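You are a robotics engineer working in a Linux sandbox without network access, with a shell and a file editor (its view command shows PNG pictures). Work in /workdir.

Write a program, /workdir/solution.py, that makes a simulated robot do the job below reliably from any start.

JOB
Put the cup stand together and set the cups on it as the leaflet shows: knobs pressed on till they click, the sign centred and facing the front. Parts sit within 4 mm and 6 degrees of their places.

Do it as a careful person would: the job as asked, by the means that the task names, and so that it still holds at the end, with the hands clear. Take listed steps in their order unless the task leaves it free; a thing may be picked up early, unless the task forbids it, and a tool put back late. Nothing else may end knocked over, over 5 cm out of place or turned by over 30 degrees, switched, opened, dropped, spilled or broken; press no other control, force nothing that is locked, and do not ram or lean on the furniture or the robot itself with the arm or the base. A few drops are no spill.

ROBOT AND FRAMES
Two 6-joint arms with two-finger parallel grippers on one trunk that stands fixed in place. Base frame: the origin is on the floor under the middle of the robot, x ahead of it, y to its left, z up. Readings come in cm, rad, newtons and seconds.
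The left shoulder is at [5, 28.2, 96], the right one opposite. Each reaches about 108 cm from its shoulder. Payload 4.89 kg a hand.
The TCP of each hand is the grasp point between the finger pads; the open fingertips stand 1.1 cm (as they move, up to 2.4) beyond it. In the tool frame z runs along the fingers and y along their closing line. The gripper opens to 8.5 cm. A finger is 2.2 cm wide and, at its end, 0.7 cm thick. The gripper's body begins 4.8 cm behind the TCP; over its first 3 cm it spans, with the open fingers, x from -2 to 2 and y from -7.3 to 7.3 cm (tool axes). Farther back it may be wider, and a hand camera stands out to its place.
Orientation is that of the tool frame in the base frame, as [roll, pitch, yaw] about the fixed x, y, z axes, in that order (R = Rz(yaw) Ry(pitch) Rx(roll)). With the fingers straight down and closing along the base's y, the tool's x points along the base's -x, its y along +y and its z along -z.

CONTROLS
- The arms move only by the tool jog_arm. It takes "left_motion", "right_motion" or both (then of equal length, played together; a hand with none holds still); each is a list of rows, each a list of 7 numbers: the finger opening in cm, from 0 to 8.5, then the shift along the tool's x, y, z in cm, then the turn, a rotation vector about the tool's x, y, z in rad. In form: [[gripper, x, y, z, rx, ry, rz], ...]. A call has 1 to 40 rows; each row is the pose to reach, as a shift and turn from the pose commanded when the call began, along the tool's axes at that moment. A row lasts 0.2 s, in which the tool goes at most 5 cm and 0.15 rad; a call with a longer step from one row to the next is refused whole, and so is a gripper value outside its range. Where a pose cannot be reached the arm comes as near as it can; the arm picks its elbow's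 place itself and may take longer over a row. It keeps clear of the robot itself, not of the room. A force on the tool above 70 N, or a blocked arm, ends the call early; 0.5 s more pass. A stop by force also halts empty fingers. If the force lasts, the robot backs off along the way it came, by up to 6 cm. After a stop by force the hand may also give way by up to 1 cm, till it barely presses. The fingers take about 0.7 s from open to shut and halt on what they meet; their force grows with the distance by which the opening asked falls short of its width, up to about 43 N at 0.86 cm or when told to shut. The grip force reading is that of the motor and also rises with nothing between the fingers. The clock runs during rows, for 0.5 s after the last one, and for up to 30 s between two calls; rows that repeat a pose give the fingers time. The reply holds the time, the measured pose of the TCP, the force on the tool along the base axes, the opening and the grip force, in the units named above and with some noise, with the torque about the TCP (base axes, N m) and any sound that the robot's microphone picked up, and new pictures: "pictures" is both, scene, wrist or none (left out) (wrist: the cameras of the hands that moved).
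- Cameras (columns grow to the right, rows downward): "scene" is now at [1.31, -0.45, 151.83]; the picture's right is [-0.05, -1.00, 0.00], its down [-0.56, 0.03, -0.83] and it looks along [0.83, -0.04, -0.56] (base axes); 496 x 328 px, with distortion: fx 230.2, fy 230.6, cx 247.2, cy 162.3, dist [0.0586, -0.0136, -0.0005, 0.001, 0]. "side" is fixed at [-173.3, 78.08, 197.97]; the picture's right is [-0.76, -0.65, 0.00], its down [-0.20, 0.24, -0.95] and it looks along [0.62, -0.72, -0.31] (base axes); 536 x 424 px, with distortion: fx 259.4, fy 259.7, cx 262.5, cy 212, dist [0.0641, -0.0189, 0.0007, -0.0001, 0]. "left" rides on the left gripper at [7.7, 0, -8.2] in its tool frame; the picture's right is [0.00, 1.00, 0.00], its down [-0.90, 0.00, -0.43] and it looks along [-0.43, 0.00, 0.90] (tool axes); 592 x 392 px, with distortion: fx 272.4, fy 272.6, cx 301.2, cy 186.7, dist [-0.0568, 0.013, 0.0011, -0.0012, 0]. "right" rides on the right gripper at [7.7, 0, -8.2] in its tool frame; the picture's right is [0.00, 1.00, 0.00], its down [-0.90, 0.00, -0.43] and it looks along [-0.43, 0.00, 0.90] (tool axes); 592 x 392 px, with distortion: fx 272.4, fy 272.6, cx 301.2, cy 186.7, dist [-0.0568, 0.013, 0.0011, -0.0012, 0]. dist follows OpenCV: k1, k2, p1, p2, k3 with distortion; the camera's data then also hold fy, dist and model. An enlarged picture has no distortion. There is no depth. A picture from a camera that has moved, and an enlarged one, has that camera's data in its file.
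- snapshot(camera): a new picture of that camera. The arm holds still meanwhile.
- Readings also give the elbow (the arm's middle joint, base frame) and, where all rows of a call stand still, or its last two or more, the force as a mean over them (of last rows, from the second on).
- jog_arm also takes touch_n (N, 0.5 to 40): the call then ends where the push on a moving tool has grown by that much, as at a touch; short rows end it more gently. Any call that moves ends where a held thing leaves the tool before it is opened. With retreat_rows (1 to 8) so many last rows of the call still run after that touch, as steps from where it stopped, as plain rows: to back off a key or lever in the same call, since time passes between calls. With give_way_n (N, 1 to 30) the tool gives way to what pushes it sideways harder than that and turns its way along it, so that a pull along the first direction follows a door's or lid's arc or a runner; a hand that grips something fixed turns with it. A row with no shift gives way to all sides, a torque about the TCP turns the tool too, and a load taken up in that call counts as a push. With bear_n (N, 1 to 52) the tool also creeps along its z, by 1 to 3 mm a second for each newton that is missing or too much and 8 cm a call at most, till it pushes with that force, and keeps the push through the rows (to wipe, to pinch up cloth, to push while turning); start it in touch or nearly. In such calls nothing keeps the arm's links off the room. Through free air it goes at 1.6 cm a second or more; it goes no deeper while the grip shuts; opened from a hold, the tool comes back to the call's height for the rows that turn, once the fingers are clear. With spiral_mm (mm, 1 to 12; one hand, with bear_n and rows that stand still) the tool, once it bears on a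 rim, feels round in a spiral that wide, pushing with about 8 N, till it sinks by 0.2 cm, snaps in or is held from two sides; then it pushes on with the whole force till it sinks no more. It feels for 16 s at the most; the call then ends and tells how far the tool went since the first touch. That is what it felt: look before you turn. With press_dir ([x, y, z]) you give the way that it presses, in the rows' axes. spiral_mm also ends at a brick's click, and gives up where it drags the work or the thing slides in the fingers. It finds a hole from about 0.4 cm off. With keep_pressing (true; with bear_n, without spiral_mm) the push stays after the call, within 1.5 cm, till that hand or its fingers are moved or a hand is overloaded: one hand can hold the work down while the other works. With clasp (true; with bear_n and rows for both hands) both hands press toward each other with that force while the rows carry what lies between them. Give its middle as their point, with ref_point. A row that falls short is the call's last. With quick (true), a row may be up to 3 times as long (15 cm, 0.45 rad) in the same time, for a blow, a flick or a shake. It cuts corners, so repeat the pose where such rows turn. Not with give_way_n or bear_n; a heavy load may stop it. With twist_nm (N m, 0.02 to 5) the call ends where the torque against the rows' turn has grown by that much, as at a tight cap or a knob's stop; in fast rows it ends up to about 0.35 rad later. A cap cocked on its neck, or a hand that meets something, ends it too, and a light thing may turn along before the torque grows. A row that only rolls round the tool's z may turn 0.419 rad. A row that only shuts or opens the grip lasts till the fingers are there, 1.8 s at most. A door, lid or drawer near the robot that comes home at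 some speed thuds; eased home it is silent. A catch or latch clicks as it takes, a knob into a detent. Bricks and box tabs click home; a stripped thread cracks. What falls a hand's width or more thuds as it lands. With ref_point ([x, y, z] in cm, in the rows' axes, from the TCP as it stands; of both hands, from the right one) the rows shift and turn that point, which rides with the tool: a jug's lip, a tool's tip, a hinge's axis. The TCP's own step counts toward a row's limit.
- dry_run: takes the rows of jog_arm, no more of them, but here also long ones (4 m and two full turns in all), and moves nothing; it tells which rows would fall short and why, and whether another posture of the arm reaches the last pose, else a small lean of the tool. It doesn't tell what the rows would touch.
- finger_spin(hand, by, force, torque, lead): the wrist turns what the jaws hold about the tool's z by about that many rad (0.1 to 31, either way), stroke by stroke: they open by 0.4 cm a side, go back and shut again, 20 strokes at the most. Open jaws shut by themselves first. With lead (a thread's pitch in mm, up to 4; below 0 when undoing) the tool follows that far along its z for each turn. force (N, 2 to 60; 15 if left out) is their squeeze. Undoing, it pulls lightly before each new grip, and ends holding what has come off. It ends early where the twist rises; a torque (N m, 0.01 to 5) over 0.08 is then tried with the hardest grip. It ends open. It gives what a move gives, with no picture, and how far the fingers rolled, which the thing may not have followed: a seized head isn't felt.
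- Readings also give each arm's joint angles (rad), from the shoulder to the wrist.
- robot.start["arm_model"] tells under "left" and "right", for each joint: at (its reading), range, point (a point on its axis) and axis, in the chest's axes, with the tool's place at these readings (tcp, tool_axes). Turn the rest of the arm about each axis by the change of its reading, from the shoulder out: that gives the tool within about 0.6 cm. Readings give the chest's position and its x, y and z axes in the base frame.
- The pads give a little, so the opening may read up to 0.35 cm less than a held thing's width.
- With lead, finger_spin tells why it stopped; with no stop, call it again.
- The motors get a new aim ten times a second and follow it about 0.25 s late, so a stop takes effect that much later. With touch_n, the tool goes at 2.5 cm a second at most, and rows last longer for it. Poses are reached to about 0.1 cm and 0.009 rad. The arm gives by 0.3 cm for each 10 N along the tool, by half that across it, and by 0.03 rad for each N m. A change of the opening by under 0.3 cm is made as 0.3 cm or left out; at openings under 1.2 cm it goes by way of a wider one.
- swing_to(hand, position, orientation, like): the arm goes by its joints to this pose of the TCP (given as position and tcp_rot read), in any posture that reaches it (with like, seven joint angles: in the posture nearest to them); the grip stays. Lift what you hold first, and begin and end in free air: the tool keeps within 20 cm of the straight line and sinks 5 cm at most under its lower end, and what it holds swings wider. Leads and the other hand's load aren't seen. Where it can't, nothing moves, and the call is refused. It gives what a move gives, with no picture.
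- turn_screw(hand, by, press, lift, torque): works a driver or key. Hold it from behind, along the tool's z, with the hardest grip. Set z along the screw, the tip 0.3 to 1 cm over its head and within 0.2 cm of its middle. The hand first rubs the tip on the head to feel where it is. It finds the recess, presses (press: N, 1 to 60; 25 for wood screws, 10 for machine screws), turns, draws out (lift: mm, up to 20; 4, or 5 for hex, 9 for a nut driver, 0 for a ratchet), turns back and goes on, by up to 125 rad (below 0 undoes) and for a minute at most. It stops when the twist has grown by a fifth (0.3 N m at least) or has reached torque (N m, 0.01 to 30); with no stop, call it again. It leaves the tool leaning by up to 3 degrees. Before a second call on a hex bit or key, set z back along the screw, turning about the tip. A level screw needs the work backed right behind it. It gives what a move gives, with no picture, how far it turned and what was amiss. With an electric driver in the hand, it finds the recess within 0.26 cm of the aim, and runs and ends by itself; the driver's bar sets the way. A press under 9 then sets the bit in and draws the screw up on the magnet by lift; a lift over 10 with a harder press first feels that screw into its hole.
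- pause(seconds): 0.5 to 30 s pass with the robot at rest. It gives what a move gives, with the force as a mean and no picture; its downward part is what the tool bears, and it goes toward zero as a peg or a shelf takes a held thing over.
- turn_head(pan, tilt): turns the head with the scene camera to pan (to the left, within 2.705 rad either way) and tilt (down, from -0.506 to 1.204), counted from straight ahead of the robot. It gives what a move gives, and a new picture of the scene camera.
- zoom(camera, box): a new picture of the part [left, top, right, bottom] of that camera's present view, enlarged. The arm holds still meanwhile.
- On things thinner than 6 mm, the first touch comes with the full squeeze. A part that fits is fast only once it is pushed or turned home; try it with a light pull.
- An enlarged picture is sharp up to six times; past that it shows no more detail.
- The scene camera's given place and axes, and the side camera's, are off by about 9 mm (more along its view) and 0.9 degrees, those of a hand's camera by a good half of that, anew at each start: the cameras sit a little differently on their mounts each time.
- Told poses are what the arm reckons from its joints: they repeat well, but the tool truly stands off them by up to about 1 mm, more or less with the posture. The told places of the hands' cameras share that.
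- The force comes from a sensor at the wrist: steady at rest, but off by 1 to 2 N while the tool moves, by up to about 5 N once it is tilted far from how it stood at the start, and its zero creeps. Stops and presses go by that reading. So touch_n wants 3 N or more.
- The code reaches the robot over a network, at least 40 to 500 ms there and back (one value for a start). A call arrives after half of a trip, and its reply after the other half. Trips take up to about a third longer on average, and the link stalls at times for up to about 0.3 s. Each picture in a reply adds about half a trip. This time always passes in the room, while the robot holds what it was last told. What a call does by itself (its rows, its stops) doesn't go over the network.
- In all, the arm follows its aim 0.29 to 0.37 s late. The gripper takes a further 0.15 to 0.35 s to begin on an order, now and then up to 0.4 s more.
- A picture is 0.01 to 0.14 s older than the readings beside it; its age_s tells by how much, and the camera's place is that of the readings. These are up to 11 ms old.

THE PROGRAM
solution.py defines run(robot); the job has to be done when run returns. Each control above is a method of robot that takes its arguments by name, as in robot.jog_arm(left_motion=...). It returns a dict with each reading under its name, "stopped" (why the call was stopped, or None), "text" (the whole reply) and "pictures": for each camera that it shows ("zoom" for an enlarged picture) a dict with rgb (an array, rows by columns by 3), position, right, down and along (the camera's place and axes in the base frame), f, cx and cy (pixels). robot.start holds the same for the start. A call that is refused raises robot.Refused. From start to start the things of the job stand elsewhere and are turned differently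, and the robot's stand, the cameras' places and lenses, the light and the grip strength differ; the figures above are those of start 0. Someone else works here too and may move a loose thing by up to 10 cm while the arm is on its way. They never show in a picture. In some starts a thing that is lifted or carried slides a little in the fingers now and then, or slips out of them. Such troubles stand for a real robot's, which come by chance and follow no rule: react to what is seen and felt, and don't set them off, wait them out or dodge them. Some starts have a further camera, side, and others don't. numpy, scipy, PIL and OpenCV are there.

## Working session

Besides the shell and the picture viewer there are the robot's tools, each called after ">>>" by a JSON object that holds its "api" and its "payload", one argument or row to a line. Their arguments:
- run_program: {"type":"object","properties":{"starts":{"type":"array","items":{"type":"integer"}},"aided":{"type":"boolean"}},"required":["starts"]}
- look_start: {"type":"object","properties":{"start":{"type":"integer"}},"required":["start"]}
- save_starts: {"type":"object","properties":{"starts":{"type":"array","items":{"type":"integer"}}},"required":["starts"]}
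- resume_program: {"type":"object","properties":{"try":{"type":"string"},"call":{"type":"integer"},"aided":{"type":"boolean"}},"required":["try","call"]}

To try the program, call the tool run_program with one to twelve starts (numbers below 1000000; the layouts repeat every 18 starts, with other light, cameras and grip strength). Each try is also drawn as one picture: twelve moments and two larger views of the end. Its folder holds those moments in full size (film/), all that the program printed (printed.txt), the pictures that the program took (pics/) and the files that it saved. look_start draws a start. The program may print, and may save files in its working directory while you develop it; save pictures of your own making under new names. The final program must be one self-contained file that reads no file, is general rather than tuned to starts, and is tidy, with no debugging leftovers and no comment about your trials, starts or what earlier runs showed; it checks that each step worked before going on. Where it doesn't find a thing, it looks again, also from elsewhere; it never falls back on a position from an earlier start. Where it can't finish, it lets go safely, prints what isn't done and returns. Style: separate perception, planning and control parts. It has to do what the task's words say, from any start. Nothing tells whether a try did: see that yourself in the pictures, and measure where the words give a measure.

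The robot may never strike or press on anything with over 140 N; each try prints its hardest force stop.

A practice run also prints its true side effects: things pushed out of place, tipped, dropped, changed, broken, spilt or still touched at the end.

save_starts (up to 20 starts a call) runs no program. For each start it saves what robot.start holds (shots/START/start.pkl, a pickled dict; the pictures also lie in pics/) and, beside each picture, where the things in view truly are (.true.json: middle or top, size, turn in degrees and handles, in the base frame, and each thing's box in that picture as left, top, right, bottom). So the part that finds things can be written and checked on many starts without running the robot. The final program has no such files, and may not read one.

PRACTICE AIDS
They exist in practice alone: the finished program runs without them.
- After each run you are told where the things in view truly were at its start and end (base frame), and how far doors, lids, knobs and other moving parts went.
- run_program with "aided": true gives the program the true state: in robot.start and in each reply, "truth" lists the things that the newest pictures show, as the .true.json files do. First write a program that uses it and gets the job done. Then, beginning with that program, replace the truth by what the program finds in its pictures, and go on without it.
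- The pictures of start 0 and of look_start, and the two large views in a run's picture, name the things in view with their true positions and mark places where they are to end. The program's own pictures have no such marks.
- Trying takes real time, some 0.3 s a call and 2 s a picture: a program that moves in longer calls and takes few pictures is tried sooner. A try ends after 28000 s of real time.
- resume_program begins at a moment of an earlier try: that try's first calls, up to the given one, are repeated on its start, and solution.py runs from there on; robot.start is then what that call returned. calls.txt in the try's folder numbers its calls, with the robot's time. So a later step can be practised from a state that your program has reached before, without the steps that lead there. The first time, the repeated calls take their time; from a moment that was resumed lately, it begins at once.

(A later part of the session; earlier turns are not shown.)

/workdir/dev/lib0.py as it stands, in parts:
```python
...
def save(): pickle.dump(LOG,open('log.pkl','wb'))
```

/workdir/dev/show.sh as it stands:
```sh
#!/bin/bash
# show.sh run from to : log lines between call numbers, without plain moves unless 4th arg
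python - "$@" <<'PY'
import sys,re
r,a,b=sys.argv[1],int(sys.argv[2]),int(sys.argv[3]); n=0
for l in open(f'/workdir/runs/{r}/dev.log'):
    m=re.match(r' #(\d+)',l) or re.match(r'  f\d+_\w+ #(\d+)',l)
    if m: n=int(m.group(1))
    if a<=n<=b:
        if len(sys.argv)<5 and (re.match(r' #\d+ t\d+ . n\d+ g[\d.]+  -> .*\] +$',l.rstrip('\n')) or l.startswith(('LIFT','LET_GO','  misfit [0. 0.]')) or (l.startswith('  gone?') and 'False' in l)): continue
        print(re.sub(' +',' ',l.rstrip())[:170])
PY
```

View /tmp/s.png

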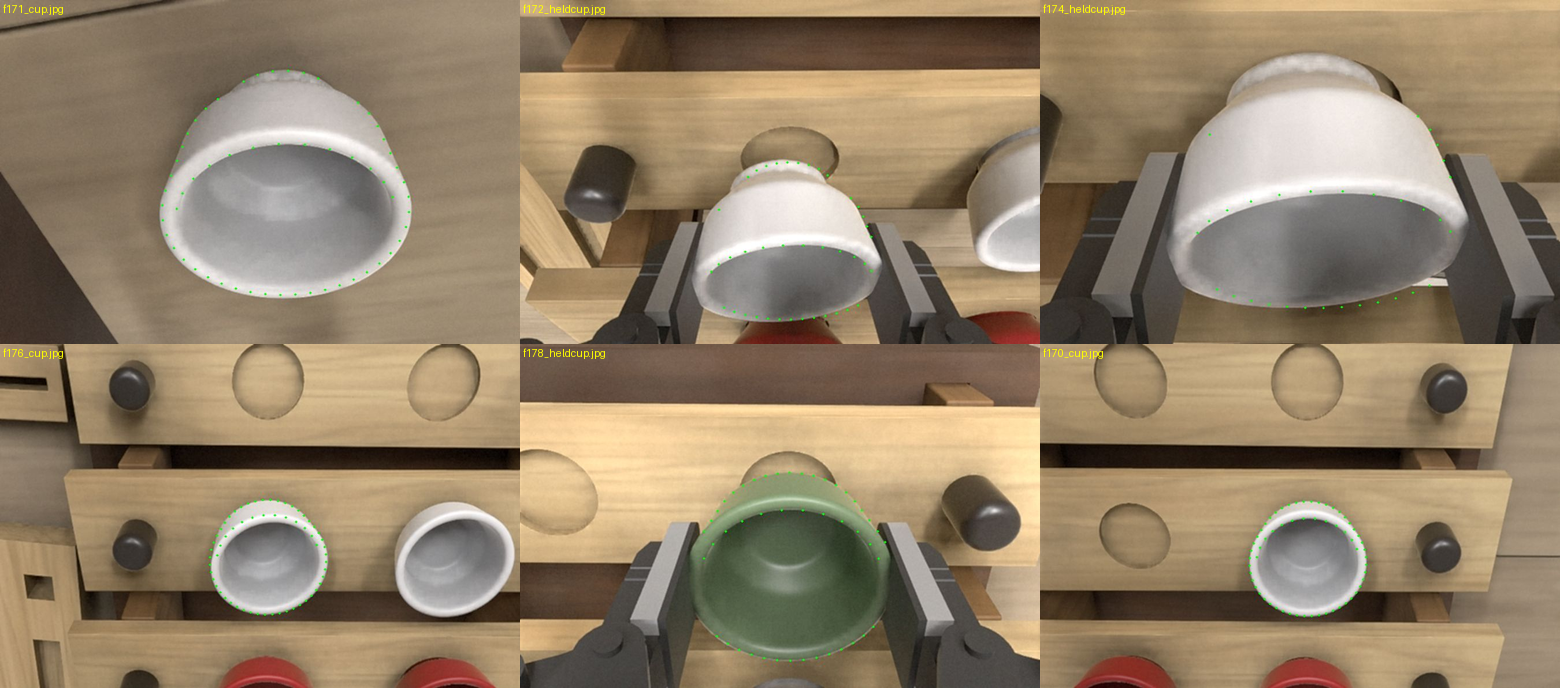

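```bash
cd /workdir; dev/show.sh 018_start125 352 420 | cut -c1-200| grep -v "touch_n': 10\|touch_n': 12" | head -80
```

```text
LINE_UP post [10. 9.7 0.4]
 f076_heldpost #356 sup 0.99/0.99 n 31 d [ 0.19 0.03 1.11 0.1 -1.1 0.01] OK
 f077_base #356 sup 0.90/0.87 n 98 d [ 0.05 -0.03 0. 0. 0. -0.19] OK
 f078_heldpost #358 sup 0.99/0.98 n 35 d [0.01 0. 0.01 0.08 0.03 0. ] OK
 f079_base #358 sup 0.87/0.83 n 88 d [ 0.01 -0.02 0. 0. 0. -0.03] OK
INSERT post [10. 9.7 0.4]
 #361 t901 r n19 g0.0 {'touch_n': 5.0} -> [ 85.51 -11.66 93.35] op 1.61 F [0.4, 0.7, 0.7] stopped in row 5 (right hand): TOUCH
 #362 t918 r n2 g0.0 {'bear_n': 10, 'spiral_mm': 3} -> [ 85.53 -11.49 93.25] op 1.61 F [0.2, -0.9, 7.0] {'the right tool went since the first touch': [0.02, 0.18, -0.12]}
 #363 t920 r n5 g0.0 {'bear_n': 12} -> [ 85.57 -11.46 93.25] op 1.61 F [0.7, -1.0, 11.2]
 f080_heldpost #364 sup 0.99/0.99 n 33 d [-0.05 -0.02 -0.07 0.14 0.14 0. ] OK
 SEATED post right False 6 [-0.19 0.08 2.18] toolx [ 0. -1. 0.02] bias [0. 0.]
LINE_UP post [10. 9.7 0.4]
 f081_heldpost #366 sup 0.98/0.97 n 35 d [-0.01 0.01 -0.02 -0.01 0.09 0. ] OK
 f082_base #366 sup 0.91/0.89 n 86 d [ 0.01 0.01 0. 0. 0. -0.01] OK
 f083_heldpost #368 sup 0.97/0.96 n 35 d [ 0.02 -0.01 -0.01 0.02 0.08 0. ] OK
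 f084_base #368 sup 0.92/0.90 n 91 d [-0.01 -0.02 0. 0. 0. 0.04] OK
INSERT post [10. 9.7 0.4]
 #371 t928 r n18 g0.0 {'touch_n': 5.0} -> [ 85.46 -11.65 93.27] op 1.61 F [0.3, 0.3, -0.2] stopped in row 5 (right hand): TOUCH
 #372 t946 r n2 g0.0 {'bear_n': 10, 'spiral_mm': 3} -> [ 85.37 -11.44 93.15] op 1.61 F [-0.2, -1.2, 7.4] {'the right tool went since the first touch': [-0.06, 0.21, -0.09
 #373 t948 r n5 g0.0 {'bear_n': 12} -> [ 85.42 -11.42 93.15] op 1.61 F [0.3, -1.5, 12.2]
 f085_heldpost #374 sup 0.99/0.98 n 31 d [-0.03 0.01 -0.04 0.11 0.09 0. ] OK
 SEATED post right False 6 [-0.25 -0.06 2.26] toolx [ 0. -1. 0.01] bias [0. 0.]
LINE_UP post [10. 9.7 0.4]
 f086_heldpost #376 sup 0.99/0.98 n 33 d [-0. 0.01 -0.01 -0. 0.06 0. ] OK
 f087_base #376 sup 0.92/0.89 n 88 d [-0.02 0.02 0. 0. 0. 0. ] OK
 f088_heldpost #378 sup 0.99/0.98 n 35 d [ 0.03 0.01 -0. -0.05 0.07 0. ] OK
 f089_base #378 sup 0.90/0.87 n 91 d [ 0.02 -0.01 0. 0. 0. -0.02] OK
INSERT post [10. 9.7 0.4]
 #381 t956 r n19 g0.0 {'touch_n': 5.0} -> [ 85.4 -11.67 93.15] op 1.61 F [0.5, 1.0, 0.8] stopped in row 6 (right hand): TOUCH
 #382 t974 r n2 g0.0 {'bear_n': 10, 'spiral_mm': 3} -> [ 85.5 -11.49 93.04] op 1.61 F [-0.5, -1.4, 7.5] {'the right tool went since the first touch': [0.08, 0.19, -0.11]}
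 #383 t976 r n5 g0.0 {'bear_n': 12} -> [ 85.55 -11.46 93.04] op 1.61 F [0.2, -0.3, 12.0]
 f090_heldpost #384 sup 0.95/0.84 n 31 d [ 0.08 0.01 0.06 -0.07 -0.05 -0. ] OK
 SEATED post right False 6 [-0.21 0.07 2.21] toolx [ 0. -1. 0.01] bias [0. 0.]
LINE_UP post [10. 9.7 0.4]
 f091_heldpost #386 sup 0.96/0.88 n 33 d [ 0.05 -0.02 0.04 0.04 -0.01 -0. ] OK
 f092_base #386 sup 0.91/0.87 n 86 d [-0.01 0. 0. 0. 0. -0.02] OK
 f093_heldpost #388 sup 0.96/0.89 n 37 d [-0.01 0.03 0.01 -0.04 -0.03 0. ] OK
 f094_base #388 sup 0.87/0.83 n 90 d [-0.04 -0.01 0. 0. 0. 0.02] OK
INSERT post [10. 9.7 0.4]
 #391 t985 r n18 g0.0 {'touch_n': 5.0} -> [ 85.62 -11.65 93.02] op 1.61 F [0.6, 0.7, -0.3] stopped in row 7 (right hand): TOUCH
 #392 t1001 r n2 g0.0 {'bear_n': 10, 'spiral_mm': 3} -> [ 85.66 -11.65 91.4 ] op 1.61 F [0.2, 0.1, 0.9] stopped in row 2 (right hand): it sank and bears again, or is held
 f095_heldpost #393 sup 0.94/0.85 n 25 d [-0.02 0.03 0. -0.07 -0.02 0. ] OK
 SEATED post right True 4 [ 0.03 0.06 -0.13] toolx [ 0. -1. 0.01] bias [0. 0.]
SITS_WELL post [10. 9.7 0.4]
 f096_base #399 sup 0.80/0.75 n 440 d [ 0. -0. 0. 0. 0. 0.1] OK
 f097_post #399 sup 0.98/0.95 n 107 d [-0.04 -0.06 -0.01 -0.06 0.06 0.05] OK
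 misfit [0.05 0.09]
FILL sign [ 0. 9.7 17.15]
BRING sign right cost 3.9 grip [ 0.09 -0. 4.18] tilt 0.15 sign [ 0. 9.7 17.15]
TAKE sign right cost 3.9 grip [ 0.09 -0. 4.18] tilt 0.15
 f098_sign #402 sup 1.00/1.00 n 31 d [-0.16 0.09 0. 0. 0. 0.1 ] OK
 #404 t1025 r n7 g2.2 {'touch_n': 5.0} -> [ 65.21 -35.69 77.74] op 2.2 F [0.1, 0.6, -0.2]
LINE_UP sign [ 0. 9.7 17.15]
 f099_heldsign #408 sup 0.87/0.87 n 18 d [ 0. 0.03 0. 0.04 -0.01 0.04] OK
 f100_base #408 sup 0.95/0.93 n 326 d [ 0.01 0.01 0. 0. 0. -0.03] OK
INSERT sign [ 0. 9.7 17.15]
 #411 t1042 r n23 g0.0 {'touch_n': 5.0} -> [84.53 -1.69 95.77] op 0.49 F [0.0, 0.5, 0.4] stopped in row 12 (right hand): TOUCH
 #412 t1044 r n5 g0.0 {'bear_n': 12} -> [84.53 -1.7 95.76] op 0.49 F [0.0, 0.4, 11.8]
 f101_heldsign #413 sup 1.00/1.00 n 20 d [ 0.03 0.03 0.87 0.01 -1.61 -0.06] OK
 SEATED sign right False 5 [0.03 0.03 2.88] toolx [ 0.99 0. -0.15] bias [0. 0.]
LINE_UP sign [ 0. 9.7 17.15]
 f102_heldsign #415 sup 1.00/1.00 n 20 d [ 0. -0.01 0.01 -0. -0.01 -0.01] OK
 f103_base #415 sup 0.95/0.94 n 348 d [ 0.01 -0.01 0. 0. 0. -0.01] OK
 f104_heldsign #417 sup 1.00/1.00 n 20 d [ 0. -0.01 0.01 -0. -0.01 -0.01] OK
 f105_base #417 sup 0.97/0.97 n 343 d [ 0.02 -0. 0. 0. 0. 0.03] OK
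INSERT sign [ 0. 9.7 17.15]
 #420 t1056 r n23 g0.0 {'touch_n': 5.0} -> [84.52 -1.76 95.82] op 0.49 F [0.0, 0.4, 1.1] stopped in row 18 (right hand): TOUCH
```

```bash
cd /workdir; dev/show.sh 018_start119 118 240 | grep -v "touch_n': 10\|touch_n': 12\|LAY_DOWN\|_knob\|_cup\|_shelf\|_rack\|signholder\|face\|SEARCH\|FILL\|TAKE" | cut -c1-150| head -75
```

```text
 f018_side #121 sup 0.90/0.71 n 80 d [ 0.05 0.02 0. 0. 0. -0.37] OK
 #123 t288 r n6 g3.3 {'touch_n': 5.0} -> [ 89.81 -21.33 83.54] op 3.28 F [-0.9, 0.5, 0.9]
LINE_UP side [-10. -1.5 1.2]
 f019_heldside #128 sup 0.85/0.51 n 47 d [ 0.03 -0.11 -0. -0.08 -0.02 0.02] OK
 f020_base #128 sup 0.90/0.84 n 79 d [ 0.1 -0.02 0. 0. 0. -0.06] OK
INSERT side [-10. -1.5 1.2]
 #131 t304 r n13 g0.0 {'touch_n': 5.0} -> [75.71 8.62 83.46] op 1.6 F [-0.5, 0.8, 2.9] stopped in row 10 (right hand): TOUCH
 #132 t305 r n5 g0.0 {'bear_n': 12} -> [75.69 8.62 83.46] op 1.6 F [-1.8, -0.4, 10.3]
 f021_heldside #133 sup 0.84/0.37 n 46 d [ 0.01 -0.01 -0.05 -0.03 0.1 0. ] OK
 SEATED side right True 4 [ 0.09 -0.07 0.18] toolx [ 0. -0.96 -0.3 ] bias [0. 0.]
SITS_WELL side [-10. -1.5 1.2]
 f022_base #137 sup 0.95/0.92 n 126 d [-0.02 0.09 0. 0. 0. -0.23] OK
 f023_side #137 sup 0.97/0.78 n 117 d [ 0.03 -0.51 0.37 -2.07 0.21 -0.12] OK
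 f024_base #139 sup 0.97/0.94 n 178 d [ 0.01 0.01 0. 0. 0. -0.04] OK
 f025_side #139 sup 0.86/0.72 n 217 d [-0.01 -0.58 0.46 -2.54 0.48 0.03] OK
 f026_base #141 sup 0.98/0.96 n 331 d [0.04 0. 0. 0. 0. 0.02] OK
 f027_side #141 sup 0.84/0.69 n 313 d [-0.01 -0.61 0.46 -2.29 0.06 -0.23] OK
SETBACK the side is not seen to sit well
LOOK_AGAIN
 f028_base #151 sup 0.91/0.86 n 753 d [-0.07 0.02 0. 0. 0. 0.19] OK
 f031_side #151 sup 0.79/0.78 n 296 d [-0.09 0.05 0. -0. -0.02 0.41] OK
 things 23 missing [] empty 20
BRING side left cost 0.3 grip [0. 4. 9.1] tilt 0.00 side [-10. -1.5 1.2]
 f047_side #157 sup 0.93/0.80 n 105 d [-0.02 -0.05 -0. 0. 0. -0.08] OK
 #159 t362 l n7 g3.3 {'touch_n': 5.0} -> [75.85 8.63 83.63] op 3.23 F [0.5, 0.8, 0.3]
LINE_UP side [-10. -1.5 1.2]
 f048_heldside #163 sup 0.86/0.46 n 60 d [ 0.09 0.04 -0.01 0.08 0.08 -0.07] OK
 f049_base #163 sup 0.94/0.93 n 91 d [-0.08 -0.03 0. 0. 0. -0. ] OK
INSERT side [-10. -1.5 1.2]
 #166 t373 l n13 g0.0 {'touch_n': 5.0} -> [76.19 8.7 83.44] op 1.6 F [-0.6, 0.5, 0.6] stopped in row 11 (left hand): TOUCH
 #167 t374 l n5 g0.0 {'bear_n': 12} -> [76.14 8.68 83.39] op 1.6 F [-5.6, 0.2, 10.4]
 f050_heldside #168 sup 0.83/0.44 n 61 d [ 0. -0. 0.01 -0.01 0.01 -0.03] OK
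 SEATED side left True 4 [ 0.02 -0.06 0.1 ] toolx [-0. -1. -0.] bias [0. 0.12]
SITS_WELL side [-10. -1.5 1.2]
 f051_base #172 sup 0.96/0.93 n 145 d [0.02 0.05 0. 0. 0. 0.12] OK
 f052_side #172 sup 0.96/0.81 n 115 d [-0.02 0.14 0. 1.05 0.02 0.03] OK
BRING side right cost 0.1 grip [0. 4. 9.1] tilt 0.00 side [10. -1.5 1.2]
 f053_side #176 sup 0.91/0.89 n 95 d [ 0.1 -0.12 0. 0. 0. -0.54] OK
 #178 t396 r n7 g3.3 {'touch_n': 5.0} -> [ 89.99 -26.97 83.6 ] op 3.32 F [-0.2, 0.1, -0.2]
LINE_UP side [10. -1.5 1.2]
 f054_heldside #183 sup 0.94/0.84 n 47 d [-0.06 -0.11 0. -0.1 -0.03 0.06] OK
 f055_base #183 sup 0.95/0.92 n 66 d [ 0.2 -0.01 0. 0. 0. -0.31] OK
INSERT side [10. -1.5 1.2]
 #186 t418 r n14 g0.0 {'touch_n': 5.0} -> [ 77.32 -11.34 83.31] op 1.6 F [-0.7, 0.5, 1.0] stopped in row 13 (right hand): TOUCH
 f056_heldside #187 sup 1.00/1.00 n 41 d [ 0.05 -0.02 -0.04 -0.08 -1.41 0.03] OK
 SEATED side right False 4 [ 0.03 -0.01 2.06] toolx [ 0. -1. 0.] bias [ 0.02 -0.12]
LINE_UP side [10. -1.5 1.2]
 f057_heldside #189 sup 1.00/1.00 n 41 d [-0.01 0.03 -0.02 -0.01 0.01 0.02] OK
 f058_base #189 sup 0.95/0.93 n 64 d [-0. -0.03 0. 0. 0. -0.08] OK
INSERT side [10. -1.5 1.2]
 #192 t427 r n13 g0.0 {'touch_n': 5.0} -> [ 77.24 -11.3 83.5 ] op 1.6 F [-1.3, 0.3, 0.7] stopped in row 9 (right hand): TOUCH
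 #193 t429 r n5 g0.0 {'bear_n': 12} -> [ 77.25 -11.29 83.5 ] op 1.6 F [-3.4, -0.5, 9.3]
 f059_heldside #194 sup 0.98/0.77 n 41 d [-0.04 -0.03 -0.02 -0.03 0.07 0. ] OK
 SEATED side right True 4 [-0.07 0.02 0.26] toolx [ 0. -1. 0.02] bias [ 0.02 -0.12]
SITS_WELL side [10. -1.5 1.2]
 f060_base #198 sup 0.96/0.92 n 91 d [-0.02 0.05 0. 0. 0. 0.07] OK
 f061_side #198 sup 1.00/1.00 n 117 d [-0.01 -0.4 0.37 -2.05 0.16 -0.25] OK
 f062_base #200 sup 0.94/0.92 n 186 d [-0.03 -0.03 0. 0. 0. -0.08] OK
 f063_side #200 sup 0.93/0.86 n 215 d [-0.02 -0.38 0.48 -2.23 0.44 -0.03] OK
 f064_base #202 sup 0.93/0.91 n 236 d [ 0.01 -0.01 0. 0. 0. -0.02] OK
 f065_side #202 sup 0.89/0.79 n 313 d [ 0.01 -0.42 0.45 -2.33 0.19 -0.19] OK
SETBACK the side is not seen to sit well
LOOK_AGAIN
 f066_base #212 sup 0.77/0.61 n 895 d [-0.18 -0.03 0. 0. 0. 0.22] OK
 f069_side #212 sup 0.71/0.68 n 370 d [-0.05 0.09 0. -0. -0. 0.05] OK
 things 23 missing [] empty 19
BRING side right cost 0.2 grip [0. 4. 9.1] tilt 0.00 side [10. -1.5 1.2]
 f085_side #217 sup 0.89/0.79 n 97 d [ 0.07 -0.06 -0. 0. 0. -0.06] OK
 #219 t483 r n6 g3.3 {'touch_n': 5.0} -> [ 77.27 -11.47 83.6 ] op 3.32 F [-0.5, 0.0, -0.4]
LINE_UP side [10. -1.5 1.2]
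 f086_heldside #223 sup 1.00/1.00 n 41 d [-0.05 -0.09 0.07 -0.18 -0.78 0.07] OK
 f087_base #223 sup 0.95/0.93 n 67 d [ 0.21 0. 0. 0. 0. -0.21] OK
INSERT side [10. -1.5 1.2]
 #226 t494 r n13 g0.0 {'touch_n': 5.0} -> [ 77.42 -11.34 83.64] op 1.6 F [2.0, 0.1, -0.7] stopped in row 10 (right hand): TOUCH
 #227 t496 r n5 g0.0 {'bear_n': 12} -> [ 77.4 -11.36 83.57] op 1.6 F [1.3, 1.0, 10.8]
```

```bash
cd /workdir; dev/show.sh 018_start128 132 165 | grep -v "touch_n': 10\|touch_n': 12\|LAY_DOWN\|_knob\|_cup\|_shelf\|_rack\|signholder\|face\|SEARCH\|FILL\|TAKE" | cut -c1-150| head -32
```

```text
 f037_base #133 sup 0.98/0.97 n 135 d [-0.01 0.09 0. 0. 0. -0.05] OK
 f038_side #133 sup 0.98/0.93 n 91 d [ 0.05 0.07 -0.01 1.02 -0.31 -0.07] OK
BRING side right cost 0.7 grip [-0. 3.91 9.09] tilt 0.15 side [10. -1.5 1.2]
 f039_side #135 sup 0.90/0.73 n 85 d [ 0.09 0.1 0. 0. 0. -0.3 ] OK
 #137 t349 r n6 g3.3 {'touch_n': 5.0} -> [ 94.29 -37.6 83.64] op 3.32 F [-0.6, 0.5, 1.3]
LINE_UP side [10. -1.5 1.2]
 f040_heldside #142 sup 0.83/0.42 n 47 d [ 0.04 -0.02 0.01 -0. -0.02 -0.03] OK
 f041_base #142 sup 0.93/0.88 n 71 d [ 0.07 -0.08 0. 0. 0. 0.09] OK
INSERT side [10. -1.5 1.2]
 #145 t372 r n13 g0.0 {'touch_n': 5.0} -> [ 82.98 -23.29 83.34] op 1.59 F [-0.6, 1.1, 0.8] stopped in row 12 (right hand): TOUCH
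 f042_heldside #146 sup 0.96/0.80 n 47 d [ 0.03 0. -0.15 0. -1.65 -0.01] OK
 SEATED side right False 4 [-0.08 0.04 2.06] toolx [-0. -0.99 -0.15] bias [ 0.01 -0.12]
LINE_UP side [10. -1.5 1.2]
 f043_heldside #148 sup 0.94/0.61 n 47 d [ 0.01 -0.06 -0.01 0. 0.02 -0.02] OK
 f044_base #148 sup 0.91/0.85 n 71 d [0.02 0.05 0. 0. 0. 0.02] OK
INSERT side [10. -1.5 1.2]
 #151 t382 r n13 g0.0 {'touch_n': 5.0} -> [ 83.04 -23.33 83.54] op 1.59 F [-0.7, 0.7, 1.5] stopped in row 9 (right hand): TOUCH
 #152 t383 r n5 g0.0 {'bear_n': 12} -> [ 83.05 -23.32 83.54] op 1.59 F [0.8, 0.2, 9.4]
 f045_heldside #153 sup 0.96/0.81 n 47 d [-0. 0.02 -0.05 0. 0.09 -0.02] OK
 SEATED side right True 4 [0. 0.05 0.36] toolx [-0. -0.99 -0.12] bias [ 0.01 -0.12]
SITS_WELL side [10. -1.5 1.2]
 f046_base #157 sup 0.70/0.58 n 116 d [-0.06 0.06 0. 0. 0. -0.01] OK
 f047_side #157 sup 0.98/0.91 n 92 d [ 0.05 -0.36 0.35 -2.07 -0.09 -0.04] OK
 f048_base #159 sup 0.81/0.70 n 206 d [-0. -0.03 0. 0. 0. -0.03] OK
 f049_side #159 sup 0.91/0.84 n 191 d [ 0.02 -0.34 0.38 -2.35 0.14 0.1 ] OK
 f050_base #161 sup 0.86/0.78 n 257 d [-0.01 0.01 0. 0. 0. 0. ] OK
 f051_side #161 sup 0.88/0.82 n 290 d [ 0.03 -0.34 0.36 -2.36 0.09 0.08] OK
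SETBACK the side is not seen to sit well
LOOK_AGAIN
```

```bash
cd /workdir/runs/018_start119; python - <<'EOF'
import glob,numpy as np
from PIL import Image
ims=[]
for k in ('f019','f021','f054','f056','f059'):
    im=Image.open(glob.glob(k+'*')[0]); w,h=im.size; ims.append(np.asarray(im.crop((w//2-110,0,w//2+130,h)).resize((336,int(h*1.4)),Image.LANCZOS)))
Image.fromarray(np.hstack(ims)).save('/tmp/s.png')
EOF
```

```text
(no output)
```

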